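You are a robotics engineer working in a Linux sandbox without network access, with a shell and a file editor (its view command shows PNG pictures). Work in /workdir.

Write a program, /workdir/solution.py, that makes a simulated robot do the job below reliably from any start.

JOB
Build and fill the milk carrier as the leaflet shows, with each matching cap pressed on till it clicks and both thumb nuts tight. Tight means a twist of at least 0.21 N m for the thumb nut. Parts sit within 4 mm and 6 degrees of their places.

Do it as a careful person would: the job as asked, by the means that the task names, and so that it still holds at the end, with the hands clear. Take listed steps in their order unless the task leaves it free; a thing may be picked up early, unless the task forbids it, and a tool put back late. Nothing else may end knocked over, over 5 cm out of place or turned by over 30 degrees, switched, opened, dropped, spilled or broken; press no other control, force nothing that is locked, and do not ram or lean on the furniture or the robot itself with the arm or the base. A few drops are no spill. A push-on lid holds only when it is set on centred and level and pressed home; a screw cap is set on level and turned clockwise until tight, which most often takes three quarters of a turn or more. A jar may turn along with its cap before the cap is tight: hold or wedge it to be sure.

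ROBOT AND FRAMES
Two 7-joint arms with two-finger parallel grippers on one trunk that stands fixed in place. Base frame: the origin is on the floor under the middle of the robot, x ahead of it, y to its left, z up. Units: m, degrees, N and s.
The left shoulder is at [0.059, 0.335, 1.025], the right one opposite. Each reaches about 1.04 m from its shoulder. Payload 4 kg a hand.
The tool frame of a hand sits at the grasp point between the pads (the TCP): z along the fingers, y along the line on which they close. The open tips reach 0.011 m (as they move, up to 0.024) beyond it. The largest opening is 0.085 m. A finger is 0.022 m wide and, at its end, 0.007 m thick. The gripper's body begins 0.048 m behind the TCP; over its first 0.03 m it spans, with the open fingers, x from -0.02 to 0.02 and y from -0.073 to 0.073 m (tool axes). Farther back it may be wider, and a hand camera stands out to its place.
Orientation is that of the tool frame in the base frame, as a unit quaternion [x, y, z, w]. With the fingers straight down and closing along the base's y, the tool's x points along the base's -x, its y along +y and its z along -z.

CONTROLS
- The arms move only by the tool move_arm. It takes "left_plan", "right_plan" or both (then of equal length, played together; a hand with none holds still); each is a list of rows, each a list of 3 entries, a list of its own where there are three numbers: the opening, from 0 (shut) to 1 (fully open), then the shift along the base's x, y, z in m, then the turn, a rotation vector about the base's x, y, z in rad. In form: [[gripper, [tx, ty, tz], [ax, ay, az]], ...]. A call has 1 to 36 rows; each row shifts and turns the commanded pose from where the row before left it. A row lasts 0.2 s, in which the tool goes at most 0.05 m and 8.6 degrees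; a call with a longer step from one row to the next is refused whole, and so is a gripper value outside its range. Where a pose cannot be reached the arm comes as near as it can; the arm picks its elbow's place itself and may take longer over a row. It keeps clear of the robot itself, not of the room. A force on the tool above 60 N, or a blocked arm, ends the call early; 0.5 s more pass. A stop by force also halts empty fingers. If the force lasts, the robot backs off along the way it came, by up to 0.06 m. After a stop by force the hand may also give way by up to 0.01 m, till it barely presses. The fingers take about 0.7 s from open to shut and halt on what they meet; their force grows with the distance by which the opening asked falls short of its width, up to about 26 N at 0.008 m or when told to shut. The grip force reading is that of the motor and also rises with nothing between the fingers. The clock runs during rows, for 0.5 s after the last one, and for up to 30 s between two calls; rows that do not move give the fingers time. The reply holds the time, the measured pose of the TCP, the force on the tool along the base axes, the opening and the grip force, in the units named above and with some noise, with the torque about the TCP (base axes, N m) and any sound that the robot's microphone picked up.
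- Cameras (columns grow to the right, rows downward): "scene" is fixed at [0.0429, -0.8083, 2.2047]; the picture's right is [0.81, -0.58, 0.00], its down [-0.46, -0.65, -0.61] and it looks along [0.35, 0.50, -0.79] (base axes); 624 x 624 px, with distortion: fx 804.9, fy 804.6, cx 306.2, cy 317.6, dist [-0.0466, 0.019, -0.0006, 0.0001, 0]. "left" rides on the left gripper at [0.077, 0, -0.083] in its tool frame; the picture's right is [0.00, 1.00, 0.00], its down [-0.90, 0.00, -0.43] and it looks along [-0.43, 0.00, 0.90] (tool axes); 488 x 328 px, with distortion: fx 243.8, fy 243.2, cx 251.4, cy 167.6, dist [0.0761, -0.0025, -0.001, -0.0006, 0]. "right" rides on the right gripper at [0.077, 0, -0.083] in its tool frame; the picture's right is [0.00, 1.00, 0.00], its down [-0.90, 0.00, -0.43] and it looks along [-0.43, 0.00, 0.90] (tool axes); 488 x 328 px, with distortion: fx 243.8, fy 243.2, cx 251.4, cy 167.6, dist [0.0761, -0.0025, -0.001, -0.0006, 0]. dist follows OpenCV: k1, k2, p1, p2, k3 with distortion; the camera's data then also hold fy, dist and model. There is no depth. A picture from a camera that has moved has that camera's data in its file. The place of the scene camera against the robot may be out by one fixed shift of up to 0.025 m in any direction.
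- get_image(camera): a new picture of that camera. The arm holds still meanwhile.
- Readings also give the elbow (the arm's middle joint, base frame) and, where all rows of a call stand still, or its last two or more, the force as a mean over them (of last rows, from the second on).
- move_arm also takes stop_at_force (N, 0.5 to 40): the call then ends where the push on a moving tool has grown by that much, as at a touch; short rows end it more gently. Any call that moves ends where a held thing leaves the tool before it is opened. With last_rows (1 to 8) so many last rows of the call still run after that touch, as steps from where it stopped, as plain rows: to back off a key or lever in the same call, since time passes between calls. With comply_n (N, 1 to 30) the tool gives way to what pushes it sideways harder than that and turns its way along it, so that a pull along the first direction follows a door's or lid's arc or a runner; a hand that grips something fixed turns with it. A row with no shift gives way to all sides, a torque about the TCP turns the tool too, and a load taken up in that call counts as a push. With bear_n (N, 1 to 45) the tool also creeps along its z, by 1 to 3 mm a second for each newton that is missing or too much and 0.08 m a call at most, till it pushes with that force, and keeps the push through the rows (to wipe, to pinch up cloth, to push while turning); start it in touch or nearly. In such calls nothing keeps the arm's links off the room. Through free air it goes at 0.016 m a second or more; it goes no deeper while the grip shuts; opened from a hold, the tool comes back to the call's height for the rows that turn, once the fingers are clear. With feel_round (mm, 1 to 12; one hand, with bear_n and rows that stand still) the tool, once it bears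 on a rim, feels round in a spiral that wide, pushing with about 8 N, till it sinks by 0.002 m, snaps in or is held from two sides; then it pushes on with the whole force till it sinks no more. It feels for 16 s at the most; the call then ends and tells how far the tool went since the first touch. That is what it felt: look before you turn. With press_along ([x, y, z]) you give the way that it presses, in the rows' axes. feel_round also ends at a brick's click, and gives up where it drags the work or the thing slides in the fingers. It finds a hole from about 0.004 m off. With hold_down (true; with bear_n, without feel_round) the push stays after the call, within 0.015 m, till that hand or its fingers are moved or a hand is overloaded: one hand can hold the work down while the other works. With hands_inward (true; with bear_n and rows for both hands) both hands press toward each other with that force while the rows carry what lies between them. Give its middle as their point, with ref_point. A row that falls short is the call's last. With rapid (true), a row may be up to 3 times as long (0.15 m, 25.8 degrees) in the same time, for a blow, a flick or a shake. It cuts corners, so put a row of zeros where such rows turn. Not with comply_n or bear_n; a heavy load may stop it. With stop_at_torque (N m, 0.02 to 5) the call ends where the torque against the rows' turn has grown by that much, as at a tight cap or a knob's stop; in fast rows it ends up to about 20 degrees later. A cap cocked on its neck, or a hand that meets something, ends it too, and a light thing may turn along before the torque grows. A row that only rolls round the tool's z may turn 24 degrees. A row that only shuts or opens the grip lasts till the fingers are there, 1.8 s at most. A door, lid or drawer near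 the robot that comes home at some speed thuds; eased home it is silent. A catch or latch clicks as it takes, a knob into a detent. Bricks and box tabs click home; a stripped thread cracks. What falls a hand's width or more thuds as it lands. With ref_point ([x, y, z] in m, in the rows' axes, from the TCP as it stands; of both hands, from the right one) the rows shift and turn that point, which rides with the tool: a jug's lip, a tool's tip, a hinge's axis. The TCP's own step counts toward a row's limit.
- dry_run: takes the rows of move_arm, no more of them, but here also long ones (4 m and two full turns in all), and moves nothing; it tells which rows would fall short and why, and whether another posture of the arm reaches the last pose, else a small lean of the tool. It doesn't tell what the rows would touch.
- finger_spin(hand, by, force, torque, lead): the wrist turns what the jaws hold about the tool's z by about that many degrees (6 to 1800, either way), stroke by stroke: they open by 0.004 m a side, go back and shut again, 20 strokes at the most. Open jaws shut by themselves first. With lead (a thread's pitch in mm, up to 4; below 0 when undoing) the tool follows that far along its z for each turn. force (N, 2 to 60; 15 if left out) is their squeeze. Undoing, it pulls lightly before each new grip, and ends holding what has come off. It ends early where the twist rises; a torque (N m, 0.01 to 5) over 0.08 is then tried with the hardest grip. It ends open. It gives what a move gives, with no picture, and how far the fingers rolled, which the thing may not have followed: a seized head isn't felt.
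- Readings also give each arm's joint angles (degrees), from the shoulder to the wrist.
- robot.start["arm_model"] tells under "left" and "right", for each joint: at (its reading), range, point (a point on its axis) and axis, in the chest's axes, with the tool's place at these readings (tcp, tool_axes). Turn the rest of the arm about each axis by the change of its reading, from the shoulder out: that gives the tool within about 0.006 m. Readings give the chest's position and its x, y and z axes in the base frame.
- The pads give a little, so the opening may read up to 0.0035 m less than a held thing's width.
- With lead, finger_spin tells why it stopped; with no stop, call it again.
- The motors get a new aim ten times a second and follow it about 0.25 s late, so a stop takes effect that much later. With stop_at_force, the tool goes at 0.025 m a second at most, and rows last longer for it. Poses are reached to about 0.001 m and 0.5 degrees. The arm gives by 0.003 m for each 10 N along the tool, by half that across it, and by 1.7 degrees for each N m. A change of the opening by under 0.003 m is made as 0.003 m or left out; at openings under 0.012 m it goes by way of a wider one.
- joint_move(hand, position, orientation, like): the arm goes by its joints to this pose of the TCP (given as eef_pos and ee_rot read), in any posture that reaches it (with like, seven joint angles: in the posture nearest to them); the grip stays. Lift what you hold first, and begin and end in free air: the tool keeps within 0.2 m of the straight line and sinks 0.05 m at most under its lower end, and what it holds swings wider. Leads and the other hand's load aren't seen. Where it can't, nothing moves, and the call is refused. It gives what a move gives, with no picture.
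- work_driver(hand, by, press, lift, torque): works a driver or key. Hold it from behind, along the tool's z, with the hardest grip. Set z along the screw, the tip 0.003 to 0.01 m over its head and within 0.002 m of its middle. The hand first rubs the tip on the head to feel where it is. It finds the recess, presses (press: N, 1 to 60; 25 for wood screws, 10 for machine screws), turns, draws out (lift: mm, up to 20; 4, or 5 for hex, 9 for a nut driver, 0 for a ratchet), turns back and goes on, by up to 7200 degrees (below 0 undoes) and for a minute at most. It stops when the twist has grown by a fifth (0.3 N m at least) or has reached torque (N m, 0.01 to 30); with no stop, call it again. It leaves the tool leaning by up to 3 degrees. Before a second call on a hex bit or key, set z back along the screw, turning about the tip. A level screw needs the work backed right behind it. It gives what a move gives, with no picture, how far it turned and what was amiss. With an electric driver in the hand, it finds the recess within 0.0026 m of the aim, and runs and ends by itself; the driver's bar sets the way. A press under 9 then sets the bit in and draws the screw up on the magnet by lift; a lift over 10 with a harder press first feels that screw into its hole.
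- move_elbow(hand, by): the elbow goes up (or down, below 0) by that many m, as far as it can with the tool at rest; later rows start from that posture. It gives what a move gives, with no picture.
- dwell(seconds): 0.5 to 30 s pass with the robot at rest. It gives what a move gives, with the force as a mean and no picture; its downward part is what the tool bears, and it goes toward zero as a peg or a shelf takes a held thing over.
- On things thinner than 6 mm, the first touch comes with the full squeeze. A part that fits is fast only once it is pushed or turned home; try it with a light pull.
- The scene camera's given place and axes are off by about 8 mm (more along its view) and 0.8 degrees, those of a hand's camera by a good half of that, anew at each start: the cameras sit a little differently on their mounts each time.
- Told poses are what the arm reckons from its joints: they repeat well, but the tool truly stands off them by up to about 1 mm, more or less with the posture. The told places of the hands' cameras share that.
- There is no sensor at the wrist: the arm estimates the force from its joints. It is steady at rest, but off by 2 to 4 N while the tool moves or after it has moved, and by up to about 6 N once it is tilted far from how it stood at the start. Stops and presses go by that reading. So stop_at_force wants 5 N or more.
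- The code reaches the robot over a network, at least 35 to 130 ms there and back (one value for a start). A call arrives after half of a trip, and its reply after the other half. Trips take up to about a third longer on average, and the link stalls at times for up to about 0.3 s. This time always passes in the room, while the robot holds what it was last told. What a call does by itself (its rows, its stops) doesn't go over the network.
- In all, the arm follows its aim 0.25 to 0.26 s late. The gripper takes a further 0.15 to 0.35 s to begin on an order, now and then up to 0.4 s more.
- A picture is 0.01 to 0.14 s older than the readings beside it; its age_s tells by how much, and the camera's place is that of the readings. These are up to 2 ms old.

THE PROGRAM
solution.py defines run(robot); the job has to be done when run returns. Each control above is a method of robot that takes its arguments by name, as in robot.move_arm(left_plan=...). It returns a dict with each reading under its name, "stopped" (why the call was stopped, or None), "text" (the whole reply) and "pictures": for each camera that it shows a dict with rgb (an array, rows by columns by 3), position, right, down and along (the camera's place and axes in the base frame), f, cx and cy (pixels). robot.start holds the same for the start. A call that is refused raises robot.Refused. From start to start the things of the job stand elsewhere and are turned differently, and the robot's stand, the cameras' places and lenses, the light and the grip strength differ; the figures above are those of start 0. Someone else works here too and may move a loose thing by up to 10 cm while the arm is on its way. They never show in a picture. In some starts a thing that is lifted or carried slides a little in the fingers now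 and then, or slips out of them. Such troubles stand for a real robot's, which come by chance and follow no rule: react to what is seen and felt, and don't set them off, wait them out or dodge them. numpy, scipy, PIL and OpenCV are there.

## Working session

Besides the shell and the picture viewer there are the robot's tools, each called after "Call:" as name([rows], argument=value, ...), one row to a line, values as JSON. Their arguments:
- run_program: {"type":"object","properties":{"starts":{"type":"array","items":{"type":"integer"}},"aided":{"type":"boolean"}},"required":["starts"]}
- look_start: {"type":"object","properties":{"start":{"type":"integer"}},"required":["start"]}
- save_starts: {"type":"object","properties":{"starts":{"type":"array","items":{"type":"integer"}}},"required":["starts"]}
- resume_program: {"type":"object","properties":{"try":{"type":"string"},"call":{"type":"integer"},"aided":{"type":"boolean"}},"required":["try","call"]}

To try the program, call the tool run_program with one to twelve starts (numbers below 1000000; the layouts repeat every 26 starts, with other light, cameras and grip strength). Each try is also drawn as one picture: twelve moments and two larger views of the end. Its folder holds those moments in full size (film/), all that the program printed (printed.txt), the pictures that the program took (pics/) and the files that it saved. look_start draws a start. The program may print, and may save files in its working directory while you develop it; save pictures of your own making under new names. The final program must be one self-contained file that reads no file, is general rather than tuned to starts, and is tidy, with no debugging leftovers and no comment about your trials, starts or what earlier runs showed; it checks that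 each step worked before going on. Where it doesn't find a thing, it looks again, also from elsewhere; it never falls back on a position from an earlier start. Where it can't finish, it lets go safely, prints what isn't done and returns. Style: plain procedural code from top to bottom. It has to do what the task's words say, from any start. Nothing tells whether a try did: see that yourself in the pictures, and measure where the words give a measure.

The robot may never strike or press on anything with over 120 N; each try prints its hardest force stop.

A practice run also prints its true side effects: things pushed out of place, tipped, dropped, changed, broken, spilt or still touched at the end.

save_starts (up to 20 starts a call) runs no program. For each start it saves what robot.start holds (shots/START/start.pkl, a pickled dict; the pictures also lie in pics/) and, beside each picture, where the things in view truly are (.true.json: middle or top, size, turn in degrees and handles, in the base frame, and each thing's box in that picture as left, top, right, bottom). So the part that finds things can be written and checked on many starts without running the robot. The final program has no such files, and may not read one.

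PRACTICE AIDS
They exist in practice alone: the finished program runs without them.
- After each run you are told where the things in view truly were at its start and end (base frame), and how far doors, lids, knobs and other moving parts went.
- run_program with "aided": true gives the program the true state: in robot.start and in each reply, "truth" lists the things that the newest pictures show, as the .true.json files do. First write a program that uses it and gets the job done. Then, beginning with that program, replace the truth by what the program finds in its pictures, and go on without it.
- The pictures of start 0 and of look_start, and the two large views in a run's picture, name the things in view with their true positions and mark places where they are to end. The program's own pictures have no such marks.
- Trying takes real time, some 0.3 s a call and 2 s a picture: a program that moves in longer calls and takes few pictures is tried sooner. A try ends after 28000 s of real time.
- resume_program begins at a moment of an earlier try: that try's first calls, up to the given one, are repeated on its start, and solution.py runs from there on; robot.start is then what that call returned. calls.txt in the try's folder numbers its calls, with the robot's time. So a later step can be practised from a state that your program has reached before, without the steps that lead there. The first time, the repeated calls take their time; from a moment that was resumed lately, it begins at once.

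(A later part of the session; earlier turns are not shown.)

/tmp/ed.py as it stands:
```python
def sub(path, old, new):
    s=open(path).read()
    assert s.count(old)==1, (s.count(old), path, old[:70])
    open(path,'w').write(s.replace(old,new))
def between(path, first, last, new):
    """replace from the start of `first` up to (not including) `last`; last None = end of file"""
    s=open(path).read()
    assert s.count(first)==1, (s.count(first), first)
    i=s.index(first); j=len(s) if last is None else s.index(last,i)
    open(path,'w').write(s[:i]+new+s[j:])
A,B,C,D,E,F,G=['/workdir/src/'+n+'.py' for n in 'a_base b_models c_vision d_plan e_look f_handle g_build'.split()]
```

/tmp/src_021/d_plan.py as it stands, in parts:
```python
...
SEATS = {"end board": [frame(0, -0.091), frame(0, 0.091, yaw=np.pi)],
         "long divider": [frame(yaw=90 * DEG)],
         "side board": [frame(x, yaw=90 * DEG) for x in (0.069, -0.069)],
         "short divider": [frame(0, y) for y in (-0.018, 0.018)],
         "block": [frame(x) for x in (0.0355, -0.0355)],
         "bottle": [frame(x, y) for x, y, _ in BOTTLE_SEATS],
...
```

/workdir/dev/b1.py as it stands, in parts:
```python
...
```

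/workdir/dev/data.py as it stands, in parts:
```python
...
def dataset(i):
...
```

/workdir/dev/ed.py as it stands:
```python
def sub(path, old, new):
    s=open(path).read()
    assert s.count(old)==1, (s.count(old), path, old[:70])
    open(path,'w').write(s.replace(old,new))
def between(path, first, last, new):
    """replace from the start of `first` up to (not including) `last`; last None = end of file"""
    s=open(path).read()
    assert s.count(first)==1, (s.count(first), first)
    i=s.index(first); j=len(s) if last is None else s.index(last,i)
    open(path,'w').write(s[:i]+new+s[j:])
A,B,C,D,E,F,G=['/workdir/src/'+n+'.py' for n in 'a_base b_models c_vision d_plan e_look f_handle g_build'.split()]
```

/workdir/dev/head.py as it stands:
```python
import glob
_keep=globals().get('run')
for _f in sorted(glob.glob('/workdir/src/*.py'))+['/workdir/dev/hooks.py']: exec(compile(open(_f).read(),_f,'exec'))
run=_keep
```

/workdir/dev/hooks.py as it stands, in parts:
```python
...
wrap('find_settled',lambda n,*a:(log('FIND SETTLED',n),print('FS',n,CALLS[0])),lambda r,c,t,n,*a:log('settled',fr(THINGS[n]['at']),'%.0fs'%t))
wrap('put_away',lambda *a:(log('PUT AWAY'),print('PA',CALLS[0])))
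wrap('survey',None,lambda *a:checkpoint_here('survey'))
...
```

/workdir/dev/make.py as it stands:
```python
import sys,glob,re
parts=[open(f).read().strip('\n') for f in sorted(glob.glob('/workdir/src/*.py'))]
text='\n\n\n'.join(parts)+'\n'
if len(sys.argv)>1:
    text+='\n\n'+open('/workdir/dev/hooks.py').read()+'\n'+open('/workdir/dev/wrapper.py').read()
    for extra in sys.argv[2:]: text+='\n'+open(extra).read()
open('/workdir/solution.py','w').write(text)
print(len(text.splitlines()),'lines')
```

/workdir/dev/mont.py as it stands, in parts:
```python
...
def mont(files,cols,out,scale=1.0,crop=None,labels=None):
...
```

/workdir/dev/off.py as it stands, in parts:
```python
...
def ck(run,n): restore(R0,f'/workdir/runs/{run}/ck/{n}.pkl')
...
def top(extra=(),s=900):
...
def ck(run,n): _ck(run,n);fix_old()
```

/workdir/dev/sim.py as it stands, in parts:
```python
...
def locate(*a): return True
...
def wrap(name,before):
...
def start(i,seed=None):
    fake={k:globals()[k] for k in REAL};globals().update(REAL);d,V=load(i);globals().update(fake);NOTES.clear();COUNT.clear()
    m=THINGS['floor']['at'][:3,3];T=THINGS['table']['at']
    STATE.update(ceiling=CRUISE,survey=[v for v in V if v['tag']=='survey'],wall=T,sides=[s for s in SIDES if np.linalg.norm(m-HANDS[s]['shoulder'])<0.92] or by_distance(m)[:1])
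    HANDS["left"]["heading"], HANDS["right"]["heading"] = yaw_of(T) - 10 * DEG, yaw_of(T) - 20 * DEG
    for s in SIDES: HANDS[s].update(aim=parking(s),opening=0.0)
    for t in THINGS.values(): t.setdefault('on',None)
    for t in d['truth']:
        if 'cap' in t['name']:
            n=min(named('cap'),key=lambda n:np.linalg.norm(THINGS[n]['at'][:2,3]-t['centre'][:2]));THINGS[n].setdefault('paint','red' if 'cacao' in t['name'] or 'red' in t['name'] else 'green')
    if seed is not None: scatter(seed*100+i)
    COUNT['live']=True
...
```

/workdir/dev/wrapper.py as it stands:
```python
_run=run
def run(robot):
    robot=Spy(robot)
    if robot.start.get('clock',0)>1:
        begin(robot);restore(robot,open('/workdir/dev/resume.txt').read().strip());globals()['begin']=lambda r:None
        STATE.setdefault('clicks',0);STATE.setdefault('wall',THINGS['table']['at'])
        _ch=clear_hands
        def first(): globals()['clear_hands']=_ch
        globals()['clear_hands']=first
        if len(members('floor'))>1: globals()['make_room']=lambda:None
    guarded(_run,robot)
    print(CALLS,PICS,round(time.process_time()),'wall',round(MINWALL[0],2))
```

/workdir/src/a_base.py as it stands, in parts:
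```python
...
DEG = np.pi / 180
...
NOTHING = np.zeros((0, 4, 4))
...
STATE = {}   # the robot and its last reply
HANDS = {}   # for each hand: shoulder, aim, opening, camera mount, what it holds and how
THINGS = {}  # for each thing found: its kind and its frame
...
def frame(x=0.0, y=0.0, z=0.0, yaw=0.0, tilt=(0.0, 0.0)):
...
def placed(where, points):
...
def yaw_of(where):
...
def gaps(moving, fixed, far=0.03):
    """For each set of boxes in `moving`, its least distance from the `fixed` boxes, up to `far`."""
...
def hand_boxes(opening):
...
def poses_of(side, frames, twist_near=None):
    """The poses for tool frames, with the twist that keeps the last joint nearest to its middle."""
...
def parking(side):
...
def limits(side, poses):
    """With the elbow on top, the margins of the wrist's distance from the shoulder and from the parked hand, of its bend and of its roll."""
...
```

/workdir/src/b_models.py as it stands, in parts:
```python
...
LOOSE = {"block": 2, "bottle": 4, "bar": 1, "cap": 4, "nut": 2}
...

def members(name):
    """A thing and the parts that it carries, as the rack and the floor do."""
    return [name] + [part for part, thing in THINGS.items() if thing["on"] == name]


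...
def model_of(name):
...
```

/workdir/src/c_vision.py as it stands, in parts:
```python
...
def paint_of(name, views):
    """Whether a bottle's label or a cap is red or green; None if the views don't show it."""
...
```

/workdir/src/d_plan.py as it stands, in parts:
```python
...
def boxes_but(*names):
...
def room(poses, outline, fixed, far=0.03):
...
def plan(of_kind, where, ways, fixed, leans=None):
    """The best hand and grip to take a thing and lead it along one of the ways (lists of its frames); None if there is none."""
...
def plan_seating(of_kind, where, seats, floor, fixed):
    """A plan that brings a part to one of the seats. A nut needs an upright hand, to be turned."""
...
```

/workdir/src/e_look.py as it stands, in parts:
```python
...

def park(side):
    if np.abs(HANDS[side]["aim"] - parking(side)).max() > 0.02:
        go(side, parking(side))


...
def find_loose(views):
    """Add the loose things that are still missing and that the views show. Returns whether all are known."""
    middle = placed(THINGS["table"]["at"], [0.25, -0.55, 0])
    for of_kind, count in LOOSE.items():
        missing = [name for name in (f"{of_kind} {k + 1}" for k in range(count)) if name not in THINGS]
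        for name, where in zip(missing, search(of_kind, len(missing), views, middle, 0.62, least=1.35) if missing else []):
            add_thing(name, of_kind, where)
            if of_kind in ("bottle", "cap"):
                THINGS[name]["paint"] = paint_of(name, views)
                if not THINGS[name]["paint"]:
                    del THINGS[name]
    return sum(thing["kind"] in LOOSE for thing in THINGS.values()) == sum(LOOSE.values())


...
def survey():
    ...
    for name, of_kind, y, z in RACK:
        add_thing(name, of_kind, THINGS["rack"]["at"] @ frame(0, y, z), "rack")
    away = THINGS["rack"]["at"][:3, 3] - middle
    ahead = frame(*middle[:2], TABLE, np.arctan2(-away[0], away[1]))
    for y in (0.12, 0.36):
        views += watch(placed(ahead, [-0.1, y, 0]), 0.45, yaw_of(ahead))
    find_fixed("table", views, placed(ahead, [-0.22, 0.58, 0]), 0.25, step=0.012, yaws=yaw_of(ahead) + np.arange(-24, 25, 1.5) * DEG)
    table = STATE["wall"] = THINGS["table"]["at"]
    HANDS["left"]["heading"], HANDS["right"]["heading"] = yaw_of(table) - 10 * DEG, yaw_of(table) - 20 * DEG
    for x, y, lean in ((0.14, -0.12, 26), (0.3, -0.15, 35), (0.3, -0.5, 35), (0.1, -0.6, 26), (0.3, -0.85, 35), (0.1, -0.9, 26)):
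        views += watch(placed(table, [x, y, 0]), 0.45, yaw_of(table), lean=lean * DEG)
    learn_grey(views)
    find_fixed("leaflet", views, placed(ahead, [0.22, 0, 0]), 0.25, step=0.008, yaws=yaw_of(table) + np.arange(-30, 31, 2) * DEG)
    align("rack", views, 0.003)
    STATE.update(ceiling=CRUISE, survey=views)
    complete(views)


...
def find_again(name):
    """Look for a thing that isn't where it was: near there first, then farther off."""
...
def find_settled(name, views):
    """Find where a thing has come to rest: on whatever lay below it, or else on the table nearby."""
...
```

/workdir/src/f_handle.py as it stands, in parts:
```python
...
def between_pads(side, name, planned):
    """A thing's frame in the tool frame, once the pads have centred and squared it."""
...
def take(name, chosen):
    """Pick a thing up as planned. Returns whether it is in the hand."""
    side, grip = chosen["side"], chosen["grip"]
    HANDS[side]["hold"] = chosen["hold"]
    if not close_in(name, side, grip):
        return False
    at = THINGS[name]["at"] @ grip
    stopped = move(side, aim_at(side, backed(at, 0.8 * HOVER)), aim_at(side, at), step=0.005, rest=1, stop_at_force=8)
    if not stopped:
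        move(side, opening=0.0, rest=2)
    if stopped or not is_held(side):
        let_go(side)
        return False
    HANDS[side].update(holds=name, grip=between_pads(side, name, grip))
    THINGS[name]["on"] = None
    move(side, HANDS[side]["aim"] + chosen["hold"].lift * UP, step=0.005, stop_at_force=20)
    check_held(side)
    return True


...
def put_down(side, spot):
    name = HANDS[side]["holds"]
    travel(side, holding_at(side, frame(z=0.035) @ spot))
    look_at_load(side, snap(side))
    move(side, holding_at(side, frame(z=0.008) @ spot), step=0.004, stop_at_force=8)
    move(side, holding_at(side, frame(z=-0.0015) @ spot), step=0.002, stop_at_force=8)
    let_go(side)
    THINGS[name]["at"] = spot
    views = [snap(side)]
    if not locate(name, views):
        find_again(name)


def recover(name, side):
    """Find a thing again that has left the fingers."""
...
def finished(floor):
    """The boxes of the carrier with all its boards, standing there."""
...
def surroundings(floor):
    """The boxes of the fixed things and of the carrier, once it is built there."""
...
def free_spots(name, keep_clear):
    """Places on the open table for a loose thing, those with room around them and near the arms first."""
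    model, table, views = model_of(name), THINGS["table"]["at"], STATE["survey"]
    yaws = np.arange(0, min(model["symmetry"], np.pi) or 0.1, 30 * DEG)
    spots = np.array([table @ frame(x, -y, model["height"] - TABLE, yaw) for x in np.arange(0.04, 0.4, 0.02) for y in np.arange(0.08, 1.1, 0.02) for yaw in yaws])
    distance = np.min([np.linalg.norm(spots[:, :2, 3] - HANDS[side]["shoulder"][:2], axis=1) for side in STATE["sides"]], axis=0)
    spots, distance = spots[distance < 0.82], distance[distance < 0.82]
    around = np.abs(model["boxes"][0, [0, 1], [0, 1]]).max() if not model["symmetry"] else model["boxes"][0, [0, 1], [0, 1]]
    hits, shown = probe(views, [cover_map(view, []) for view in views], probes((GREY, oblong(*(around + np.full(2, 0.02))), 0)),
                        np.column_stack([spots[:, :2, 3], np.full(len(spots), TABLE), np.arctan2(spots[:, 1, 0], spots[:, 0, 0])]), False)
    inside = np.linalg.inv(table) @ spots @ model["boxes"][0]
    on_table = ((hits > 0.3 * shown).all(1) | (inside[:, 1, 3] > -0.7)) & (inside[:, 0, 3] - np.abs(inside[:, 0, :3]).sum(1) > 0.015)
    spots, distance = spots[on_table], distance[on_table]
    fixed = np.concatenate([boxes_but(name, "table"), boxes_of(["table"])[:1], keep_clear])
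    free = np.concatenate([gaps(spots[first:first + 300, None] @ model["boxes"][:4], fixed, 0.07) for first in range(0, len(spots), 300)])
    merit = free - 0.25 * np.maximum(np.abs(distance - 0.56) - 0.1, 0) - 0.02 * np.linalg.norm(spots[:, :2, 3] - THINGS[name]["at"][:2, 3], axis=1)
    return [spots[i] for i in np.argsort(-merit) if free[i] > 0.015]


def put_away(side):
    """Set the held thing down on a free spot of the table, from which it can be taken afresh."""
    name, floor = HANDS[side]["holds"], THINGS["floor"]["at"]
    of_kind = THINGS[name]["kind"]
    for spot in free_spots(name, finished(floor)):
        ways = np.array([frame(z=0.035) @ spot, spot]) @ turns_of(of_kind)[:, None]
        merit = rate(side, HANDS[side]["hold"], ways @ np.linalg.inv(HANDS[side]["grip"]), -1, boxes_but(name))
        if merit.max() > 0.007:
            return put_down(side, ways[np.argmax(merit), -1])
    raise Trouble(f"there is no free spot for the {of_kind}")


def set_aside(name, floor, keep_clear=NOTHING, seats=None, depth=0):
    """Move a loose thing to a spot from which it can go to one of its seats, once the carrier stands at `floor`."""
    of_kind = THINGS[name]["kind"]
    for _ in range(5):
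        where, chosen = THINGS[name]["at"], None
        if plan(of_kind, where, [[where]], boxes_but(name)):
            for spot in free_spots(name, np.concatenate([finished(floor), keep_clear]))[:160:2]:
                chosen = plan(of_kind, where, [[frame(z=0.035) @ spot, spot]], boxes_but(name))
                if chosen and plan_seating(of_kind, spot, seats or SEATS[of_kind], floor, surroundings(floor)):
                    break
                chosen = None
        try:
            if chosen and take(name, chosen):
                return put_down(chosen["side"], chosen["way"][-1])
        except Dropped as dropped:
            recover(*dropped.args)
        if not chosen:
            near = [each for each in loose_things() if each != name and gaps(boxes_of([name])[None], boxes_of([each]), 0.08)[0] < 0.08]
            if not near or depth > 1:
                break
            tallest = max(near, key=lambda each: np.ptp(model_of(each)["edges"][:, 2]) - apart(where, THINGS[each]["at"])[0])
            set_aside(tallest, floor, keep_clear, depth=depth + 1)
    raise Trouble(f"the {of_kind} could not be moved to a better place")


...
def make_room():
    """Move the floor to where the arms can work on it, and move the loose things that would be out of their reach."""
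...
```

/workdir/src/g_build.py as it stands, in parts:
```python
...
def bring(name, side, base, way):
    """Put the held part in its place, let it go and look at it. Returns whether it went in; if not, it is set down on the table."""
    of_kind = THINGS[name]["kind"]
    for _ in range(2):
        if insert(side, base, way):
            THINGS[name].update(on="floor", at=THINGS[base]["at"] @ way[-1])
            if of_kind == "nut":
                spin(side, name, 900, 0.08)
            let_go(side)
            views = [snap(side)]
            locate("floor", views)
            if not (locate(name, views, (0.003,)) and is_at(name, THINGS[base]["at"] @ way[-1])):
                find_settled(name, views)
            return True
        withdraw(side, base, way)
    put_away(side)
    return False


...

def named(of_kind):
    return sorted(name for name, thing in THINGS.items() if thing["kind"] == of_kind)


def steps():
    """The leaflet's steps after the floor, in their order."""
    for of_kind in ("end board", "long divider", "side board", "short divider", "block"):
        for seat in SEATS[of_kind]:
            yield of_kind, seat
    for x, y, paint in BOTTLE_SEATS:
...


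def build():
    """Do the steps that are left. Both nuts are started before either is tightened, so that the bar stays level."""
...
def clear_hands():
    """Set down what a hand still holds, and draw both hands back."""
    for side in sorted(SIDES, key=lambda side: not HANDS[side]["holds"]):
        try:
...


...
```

```bash
cd /workdir; cat /tmp/s0.txt; cat > /tmp/q.py <<'E'
import sys;sys.argv=['x','-']
exec(open('/workdir/dev/sim.py').read())
d,V=None,None
start(3)
print([(n,t.get('paint'),t['at'][:2,3]) for n,t in THINGS.items() if t['kind'] in LOOSE])
print([(t['name'],t['centre']) for t in dataset(3)['truth']])
E
python3 /tmp/q.py
```

```text
0 ok 28s A:cap4 A:nut2 F rake |
2 ok 36s A:nut1 A:nut2 F rake |
4 ok 27s A:block1 A:nut1 F rake | A:block2 across
[('block 1', None, array([ 0.6796, -0.4384])), ('block 2', None, array([ 0.516 , -0.0918])), ('bar 1', None, array([ 0.8546, -0.037 ])), ('cap 1', 'green', array([0.5676, 0.0119])), ('cap 2', 'red', array([0.5112, 0.27  ])), ('cap 3', 'red', array([0.7409, 0.4204])), ('cap 4', None, array([0.613 , 0.4328])), ('nut 1', None, array([ 0.7524, -0.2855])), ('nut 2', None, array([ 0.5818, -0.1188])), ('bottle 1', 'green', array([ 0.627, -0.284])), ('bottle 2', 'red', array([ 0.77 , -0.391])), ('bottle 3', 'red', array([ 0.582, -0.395])), ('bottle 4', 'green', array([ 0.521, -0.486]))]
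[('carrier floor', [0.718, -0.091, 0.844]), ('end board', [0.705, 0.333, 0.835]), ('side board', [0.687, 0.244, 0.78]), ('short divider', [0.665, 0.14, 0.775]), ('freezer block', [0.679, -0.439, 0.792]), ('end board', [0.695, 0.286, 0.835]), ('side board', [0.68, 0.211, 0.78]), ('short divider', [0.659, 0.109, 0.775]), ('freezer block', [0.517, -0.092, 0.792]), ('long divider', [0.672, 0.176, 0.775]), ('handle bar', [0.854, -0.038, 0.748]), ('plain milk bottle', [0.627, -0.284, 0.81]), ('cacao milk bottle', [0.77, -0.391, 0.81]), ('cacao milk bottle', [0.582, -0.395, 0.81]), ('plain milk bottle', [0.521, -0.486, 0.81]), ('thumb nut', [0.582, -0.119, 0.748])]
```

```bash
cd /workdir; pkill -f dev/sim.py; python3 - <<'E'
exec(open('/workdir/dev/ed.py').read())
p='/workdir/dev/sim.py'
between(p,"    for t in d['truth']:\n        if 'cap'","    if seed is not None","""    for n in named('cap'):
        if not THINGS[n].get('paint'): THINGS[n]['paint']='red' if [THINGS[m].get('paint') for m in named('cap')].count('red')<2 else 'green'
""")
sub(E,'''                THINGS[name]["paint"] = paint_of(name, views)
                if not THINGS[name]["paint"]:
''','''                paint = THINGS[name]["paint"] = paint_of(name, views)
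                if not paint or sum(THINGS[each]["paint"] == paint for each in named(of_kind)) > 2:
''')
between(G,'def named(','def steps(','')
sub(B,'''def members(name):''','''def named(of_kind):
    return sorted(name for name, thing in THINGS.items() if thing["kind"] == of_kind)


def members(name):''')
E
cat > dev/sim2.sh <<'E'
#!/bin/bash
cd /workdir; export OMP_NUM_THREADS=1
python3 dev/sim.py 0 2 $@ > /tmp/s0.txt 2>&1 &
python3 dev/sim.py 1 2 $@ > /tmp/s1.txt 2>&1
wait
cat /tmp/s0.txt /tmp/s1.txt | sort -n | cut -c1-420 | tail -40
E
chmod +x dev/sim2.sh; dev/sim2.sh
```

```text
Still running in the background as job /tmp/bash_jobs.1000/29dd63b52b30 (pid 7260).
```

```bash
cat /tmp/s0.txt /tmp/s1.txt | sort -n | cut -c1-420 | tail -40
```

```text
0 ok 28s A:cap4 A:nut2 F rake |
1 ok 67s A:block1 A:cap4 A:nut2 F rake | A:nut1
1 ok 68s A:block1 A:cap4 A:nut2 F rake | A:nut1
2 ok 34s A:nut1 A:nut2 F rake |
3 ok 30s A:block2 A:cap1 A:nut2 F rake |
3 ok 31s A:block2 A:cap1 A:nut2 F rake |
4 ok 27s A:block1 A:nut1 F rake | A:block2 across
5 ok 27s A:cap1 A:cap3 F rake | A:block1 across
5 ok 27s A:cap1 A:cap3 F rake | A:block1 across
6 ok 29s A:block1 across A:cap1 A:cap3 A:nut1 F rake |
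7 ok 57s A:block2 A:cap2 A:nut1 A:nut2 F rake |
8 ok 26s | A:nut2
9 ok 30s A:block1 A:cap2 F rake | A:bottle3 A:nut1
10 ok 32s A:cap2 A:cap4 F rake |
11 ok 49s A:block2 A:bottle3 F rake | A:nut2
12 ok 25s |
13 ok 47s A:cap1 A:cap3 A:nut2 F rake | A:nut1
14 ok 28s A:cap2 F rake | A:nut1
15 ok 21s A:bottle2 |
16 ok 26s A:block1 F rake |
17 ok 40s A:block1 A:cap3 A:nut2 F rake | A:nut1
18 ok 34s A:bottle3 F rake A:nut2 |
19 ok 25s A:nut1 |
20 ok 44s A:cap4 A:nut2 F rake | A:nut1
22 ok 24s |
24 ok 28s A:block2 A:cap3 A:nut2 F rake |
```

```bash
cd /workdir; cat > /tmp/q.py <<'E'
exec(open('/workdir/dev/off.py').read())
ck('022_start29',359)
T=THINGS['table']['at'];HANDS["left"]["heading"], HANDS["right"]["heading"] = yaw_of(T) - 10 * DEG, yaw_of(T) - 20 * DEG
side='left';name=HANDS[side]['holds'];print(name);HANDS[side]['hold']=HOLDS['end board'][0]
sp=free_spots(name,finished(THINGS['floor']['at']));print(len(sp))
S=np.array(sp);P=poses_of(side,S@np.linalg.inv(HANDS[side]['grip']))
L=limits(side,P);print((L>0).mean(1),(L.min(0)>0).sum(), np.sort(L.min(0))[-5:])
print(room(P[L.min(0)>0],hand_boxes(0.01),boxes_but(name)))
im=top([(s@model_of(name)['boxes'][:1],(255,255,0)) for s in sp[::4]])
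mont([im],1,'/tmp/m.png',1)
E
python3 /tmp/q.py
```

```text
end board 2
262
[0.0115 1.     1.     1.     1.     0.9733] 3 [-0.0209 -0.0113  0.1522  0.1548  0.1576]
[-0.0112 -0.0312 -0.0512]
```

View /tmp/m.png

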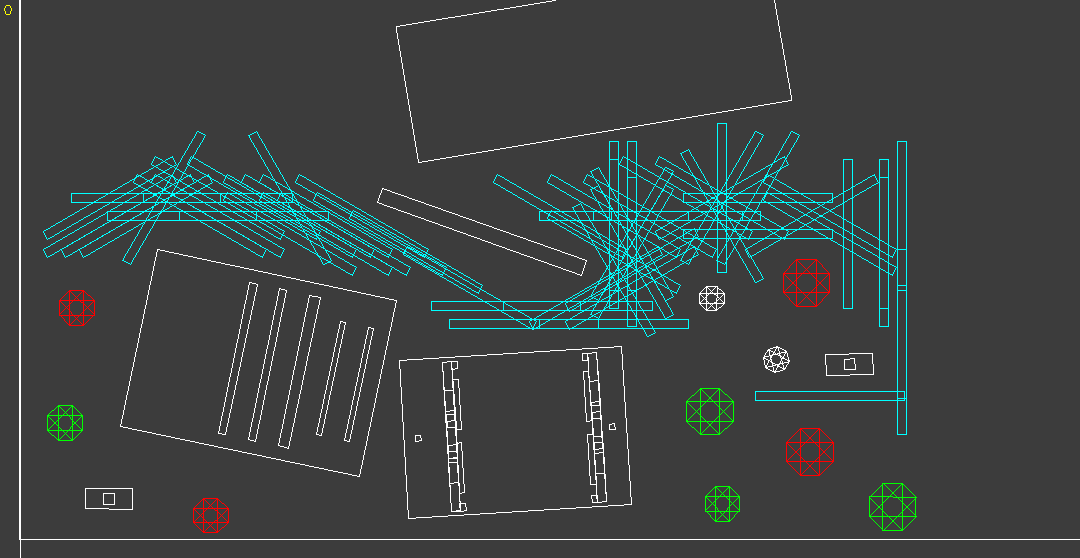

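```bash
cd /workdir; python3 - <<'E'
exec(open('/workdir/dev/ed.py').read())
between(F,'def put_away(side):','def set_aside(','')
sub(F,'''    HANDS[side].update(holds=name, grip=between_pads(side, name, grip))''','''    HANDS[side].update(holds=name, grip=between_pads(side, name, grip), source=THINGS[name]["at"])''')
sub(F,'''    if not locate(name, views):
        find_again(name)


def recover(''','''    if not locate(name, views):
        find_settled(name, views)


def recover(''')
s=open(G).read().replace('put_away(side)','put_down(side, HANDS[side]["source"])').replace("if not, it is set down on the table","if not, it is put back").replace("Set down what a hand still holds","Put back what a hand still holds");open(G,'w').write(s)
sub(F,'''    model, table, views = model_of(name), THINGS["table"]["at"], STATE["survey"]''','''    model, table, views = model_of(name), THINGS["table"]["at"], STATE["survey"]''')
E
sleep 120; cat /tmp/s0.txt /tmp/s1.txt | sort -n | cut -c1-420 | tail -6; ps aux | grep sim.py | head
```

```text
17 ok 40s A:block1 A:cap3 A:nut2 F rake | A:nut1
18 ok 34s A:bottle3 F rake A:nut2 |
19 ok 25s A:nut1 |
20 ok 44s A:cap4 A:nut2 F rake | A:nut1
22 ok 24s |
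24 ok 28s A:block2 A:cap3 A:nut2 F rake |
agent     7335  0.0  0.0   4320  2644 ?        S    16:31   0:00 grep sim.py
```

```bash
cd /workdir; pkill -INT -f dev/sim.py; sleep 2; tail -40 /tmp/s1.txt | grep -v "^ *[~^]*$" | cut -c1-150 | tail -24
```

```text
15 ok 21s A:bottle2 |
17 ok 40s A:block1 A:cap3 A:nut2 F rake | A:nut1
19 ok 25s A:nut1 |
1 ok 67s A:block1 A:cap4 A:nut2 F rake | A:nut1
3 ok 30s A:block2 A:cap1 A:nut2 F rake |
5 ok 27s A:cap1 A:cap3 F rake | A:block1 across
7 ok 57s A:block2 A:cap2 A:nut1 A:nut2 F rake |
9 ok 28s A:block1 A:cap2 F rake | A:bottle3 A:nut1
11 ok 47s A:block2 A:bottle3 F rake | A:nut2
13 ok 47s A:cap1 A:cap3 A:nut2 F rake | A:nut1
15 ok 21s A:bottle2 |
Traceback (most recent call last):
  File "/workdir/dev/sim.py", line 75, in <module>
    make_room();NOTES.append('|');build();clear_hands();break
  File "/workdir/src/g_build.py", line 202, in build
    seat_part(*step)
  File "/workdir/src/g_build.py", line 182, in seat_part
    raise Trouble(f"the {of_kind} could not be seated")
sim.Trouble: the block could not be seated
During handling of the above exception, another exception occurred:
Traceback (most recent call last):
  File "/workdir/dev/sim.py", line 78, in <module>
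    pickle.dump((THINGS,HANDS),open(f'/tmp/simfail{i}.pkl','wb'))
_pickle.PicklingError: Can't pickle <class 'sim.Hold'>: import of module 'sim' failed
```

```bash
cd /workdir; sed -i "s/pickle.dump((THINGS,HANDS),/pickle.dump((THINGS,{s:dict(h,hold=None) for s,h in HANDS.items()}),/" dev/sim.py; export OMP_NUM_THREADS=1; (timeout 300 python3 dev/sim.py 23,25 1 > /tmp/s0.txt 2>&1 &); cat > /tmp/q.py <<'E'
import sys;sys.argv=['x','-']
exec(open('/workdir/dev/sim.py').read())
exec(open('/workdir/dev/off.py').read().split('def loadv')[1].split('\n',2)[2].split('def fix_old')[0])
start(21)
n=[0]
def sa(name,*a,**k):
    print('aside',name,THINGS[name]['at'][:2,3],yaw_of(THINGS[name]['at'])/DEG,k,flush=True)
    if len(members('floor'))>1:
        n[0]+=1
        if n[0]==2: mont([top()],1,'/tmp/m.png',1);pickle.dump(THINGS,open('/tmp/t21.pkl','wb'));sys.exit()
wrap('set_aside',sa)
wrap('take',lambda n,c:print('take',n,c['side'],round(c['merit']*1000),c['hold'].turns,c['way'][-1][:2,3]) if 'block' in n else 0)
make_room();build()
E
timeout 280 python3 /tmp/q.py; cat /tmp/s0.txt
```

```text
aside block 2 [0.5601 0.198 ] -0.1871298951857201 {}
take block 2 right 17 (90,) [ 0.6631 -0.2771]
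aside nut 1 [0.5592 0.112 ] 0.0 {}
aside nut 2 [0.5355 0.0469] 0.0 {}
take block 2 left 17 (0,) [0.6386 0.1307]
aside block 1 [ 0.8259 -0.2608] 26.80173486702019 {'seats': [array([[ 1.    ,  0.    ,  0.    , -0.0355],
       [-0.    ,  1.    ,  0.    ,  0.    ],
       [ 0.    ,  0.    ,  1.    ,  0.    ],
       [ 0.    ,  0.    ,  0.    ,  1.    ]])]}
take block 1 right 23 (0,) [ 0.7031 -0.2971]
aside block 1 [ 0.7031 -0.2971] -0.019991905866664567 {'seats': [array([[ 1.    ,  0.    ,  0.    , -0.0355],
       [-0.    ,  1.    ,  0.    ,  0.    ],
       [ 0.    ,  0.    ,  1.    ,  0.    ],
       [ 0.    ,  0.    ,  0.    ,  1.    ]])]}
```

View /tmp/m.png

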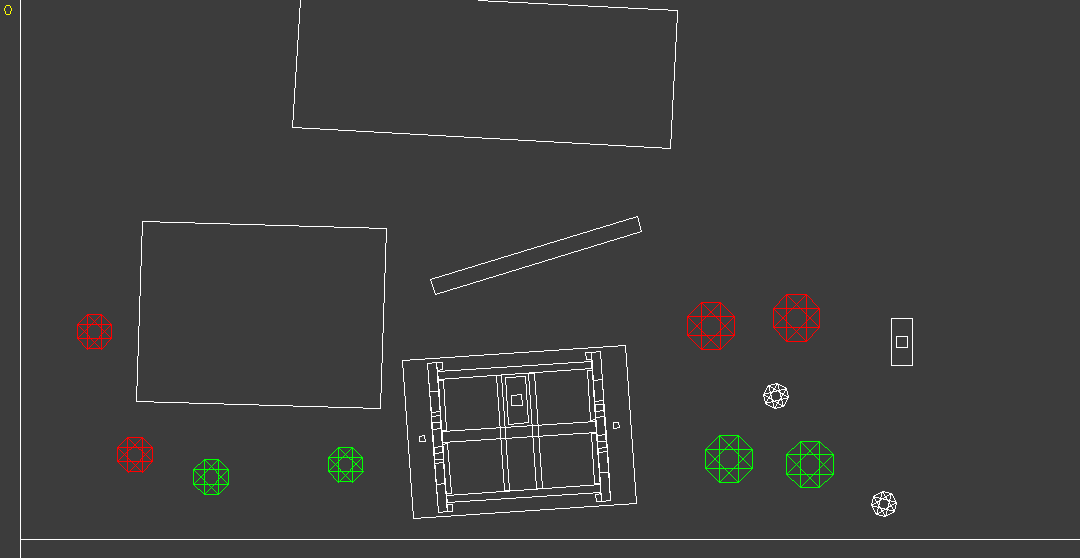

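```bash
cd /workdir; python3 - <<'E'
exec(open('/workdir/dev/ed.py').read())
sub(E,'''    HANDS["left"]["heading"], HANDS["right"]["heading"] = yaw_of(table) - 10 * DEG, yaw_of(table) - 20 * DEG
''','''    choose_parking(table)
''')
sub(E,'''def park(side):''','''def choose_parking(table):
    """Let the arms wait well apart, the left one as near the wall as is safe."""
    spare = -placed(np.linalg.inv(table), HANDS["left"]["shoulder"])[1] - 0.21
    HANDS["left"]["heading"] = yaw_of(table) + np.clip(spare / 0.38, -12 * DEG, 20 * DEG)
    HANDS["right"]["heading"] = yaw_of(table) - 20 * DEG


def park(side):''')
sub('/workdir/dev/sim.py','''    HANDS["left"]["heading"], HANDS["right"]["heading"] = yaw_of(T) - 10 * DEG, yaw_of(T) - 20 * DEG
''','''    choose_parking(T)
''')
E
cat /tmp/s0.txt; grep -n "def set_aside" -A24 src/f_handle.py | head -5; cat > /tmp/q.py <<'E'
import sys;sys.argv=['x','-']
exec(open('/workdir/dev/sim.py').read())
for i in range(26):
    start(i);T=THINGS['table']['at'];print(i,round(yaw_of(T)/DEG),np.round(placed(np.linalg.inv(T),HANDS["left"]["shoulder"])[:2],2),np.round(placed(np.linalg.inv(T),parking("left")[:3])[:2],2),end=' | ')
E
python3 /tmp/q.py
```

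```text
23 ok 27s | A:nut1 A:nut2
25 ok 21s | A:nut1 A:nut2
154:def set_aside(name, floor, keep_clear=NOTHING, seats=None, depth=0):
155-    """Move a loose thing to a spot from which it can go to one of its seats, once the carrier stands at `floor`."""
156-    of_kind = THINGS[name]["kind"]
157-    for _ in range(5):
158-        where, chosen = THINGS[name]["at"], None
0 0 [-0.43 -0.25] [-0.05 -0.21] | 1 0 [-0.42 -0.2 ] [-0.04 -0.21] | 2 0 [-0.42 -0.15] [-0.05 -0.21] | 3 0 [-0.42 -0.16] [-0.04 -0.21] | 4 0 [-0.42 -0.22] [-0.04 -0.21] | 5 0 [-0.42 -0.27] [-0.05 -0.21] | 6 0 [-0.42 -0.21] [-0.04 -0.21] | 7 0 [-0.42 -0.15] [-0.05 -0.21] | 8 -45 [-0.67 -0.15] [-0.3  -0.21] | 9 0 [-0.42 -0.25] [-0.05 -0.21] | 10 0 [-0.42 -0.15] [-0.05 -0.21] | 11 0 [-0.43 -0.25] [-0.05 -0.21] | 12 -45 [-0.72 -0.17] [-0.35 -0.21] | 13 0 [-0.42 -0.15] [-0.05 -0.21] | 14 0 [-0.42 -0.15] [-0.05 -0.21] | 15 45 [-0.26 -0.24] [ 0.12 -0.21] | 16 0 [-0.42 -0.14] [-0.05 -0.21] | 17 0 [-0.42 -0.3 ] [-0.05 -0.21] | 18 0 [-0.42 -0.15] [-0.05 -0.21] | 19 -45 [-0.68 -0.15] [-0.3  -0.21] | 20 0 [-0.42 -0.25] [-0.05 -0.21] | 21 0 [-0.42 -0.35] [-0.07 -0.22] | 22 -45 [-0.72 -0.15] [-0.35 -0.21] | 23 -45 [-0.67 -0.15] [-0.3  -0.21] | 24 0 [-0.43 -0.26] [-0.05 -0.21] | 25 -45 [-0.68 -0.16] [-0.3  -0.21] | 
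```

```bash
cd /workdir; python3 - <<'E'
exec(open('/workdir/dev/ed.py').read())
between(F,'def set_aside(','        try:\n            if chosen and take(name, chosen):','''def plan_aside(name, floor, keep_clear, seats):
    """A plan that moves a loose thing to a spot from which it can go to one of the seats, once the carrier stands at `floor`."""
    of_kind, where, others = THINGS[name]["kind"], THINGS[name]["at"], boxes_but(name, "floor")
    later = np.concatenate([surroundings(floor), others[gaps(others[:, None], keep_clear) > 0.012]])
    if plan(of_kind, where, [[where]], boxes_but(name)):
        for spot in free_spots(name, np.concatenate([finished(floor), keep_clear]))[:240:2]:
            chosen = plan(of_kind, where, [[frame(z=0.035) @ spot, spot]], boxes_but(name))
            onward = chosen and plan_seating(of_kind, spot, seats or SEATS[of_kind], floor, later)
            if onward and onward["merit"] > 0.01:
                return chosen
    return None


def set_aside(name, floor, keep_clear=NOTHING, seats=None, depth=0):
    """Move a loose thing to a better spot. If its neighbours are in the hand's way, they are moved first."""
    of_kind = THINGS[name]["kind"]
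    for _ in range(5):
        where, chosen = THINGS[name]["at"], plan_aside(name, floor, keep_clear, seats)
''')
E
timeout 570 dev/sim2.sh
```

```text
0 ok 30s A:cap4 A:nut2 F rake |
1 ok 70s A:block1 A:cap4 A:nut2 F rake | A:nut1
2 ok 33s A:nut1 A:nut2 F rake |
3 ok 32s A:block2 A:cap1 A:nut2 F rake |
4 ok 27s A:block1 A:nut1 F rake | A:block2 across
5 ok 30s A:cap1 A:cap3 F rake | A:block1 across
6 ok 31s A:block1 across A:cap1 A:cap3 A:nut1 F rake |
7 ok 57s A:block2 A:cap2 A:nut1 A:nut2 F rake |
8 ok 25s | A:nut2
9 ok 30s A:block1 A:cap2 F rake | A:nut1
10 ok 32s A:cap2 A:cap4 F rake |
11 ok 49s A:block2 A:bottle3 F rake | A:nut2
12 ok 23s |
13 ok 48s A:cap1 A:cap3 A:nut2 F rake | A:nut1
14 ok 28s A:cap2 F rake | A:nut1
15 ok 22s A:bottle2 |
16 ok 25s A:block1 F rake |
17 ok 45s A:block1 A:cap3 A:nut2 F rake | A:nut1
18 ok 35s A:bottle3 F rake A:nut2 |
19 ok 24s A:nut1 |
20 ok 46s A:cap4 A:nut2 F rake | A:nut1
21 ok 38s A:block2 A:nut1 A:nut2 F rake |
22 ok 23s |
23 ok 26s | A:nut1 A:nut2
24 ok 29s A:block2 A:cap3 A:nut2 F rake |
25 ok 25s | A:nut1 A:nut2
```

```bash
cd /workdir; sed -i "s/wrap('put_away',lambda \*a:(log('PUT AWAY'),print('PA',CALLS\[0\])))/wrap('put_down',lambda s,w:log('PUT DOWN',fr(w)))/" dev/hooks.py; python3 dev/make.py dev; export OMP_NUM_THREADS=1; nohup sh -c 'python3 dev/sim.py 0 1 1 4; python3 dev/sim.py 0 1 2 4' > /tmp/sc1.txt 2>&1 &
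```

```text
1996 lines
```

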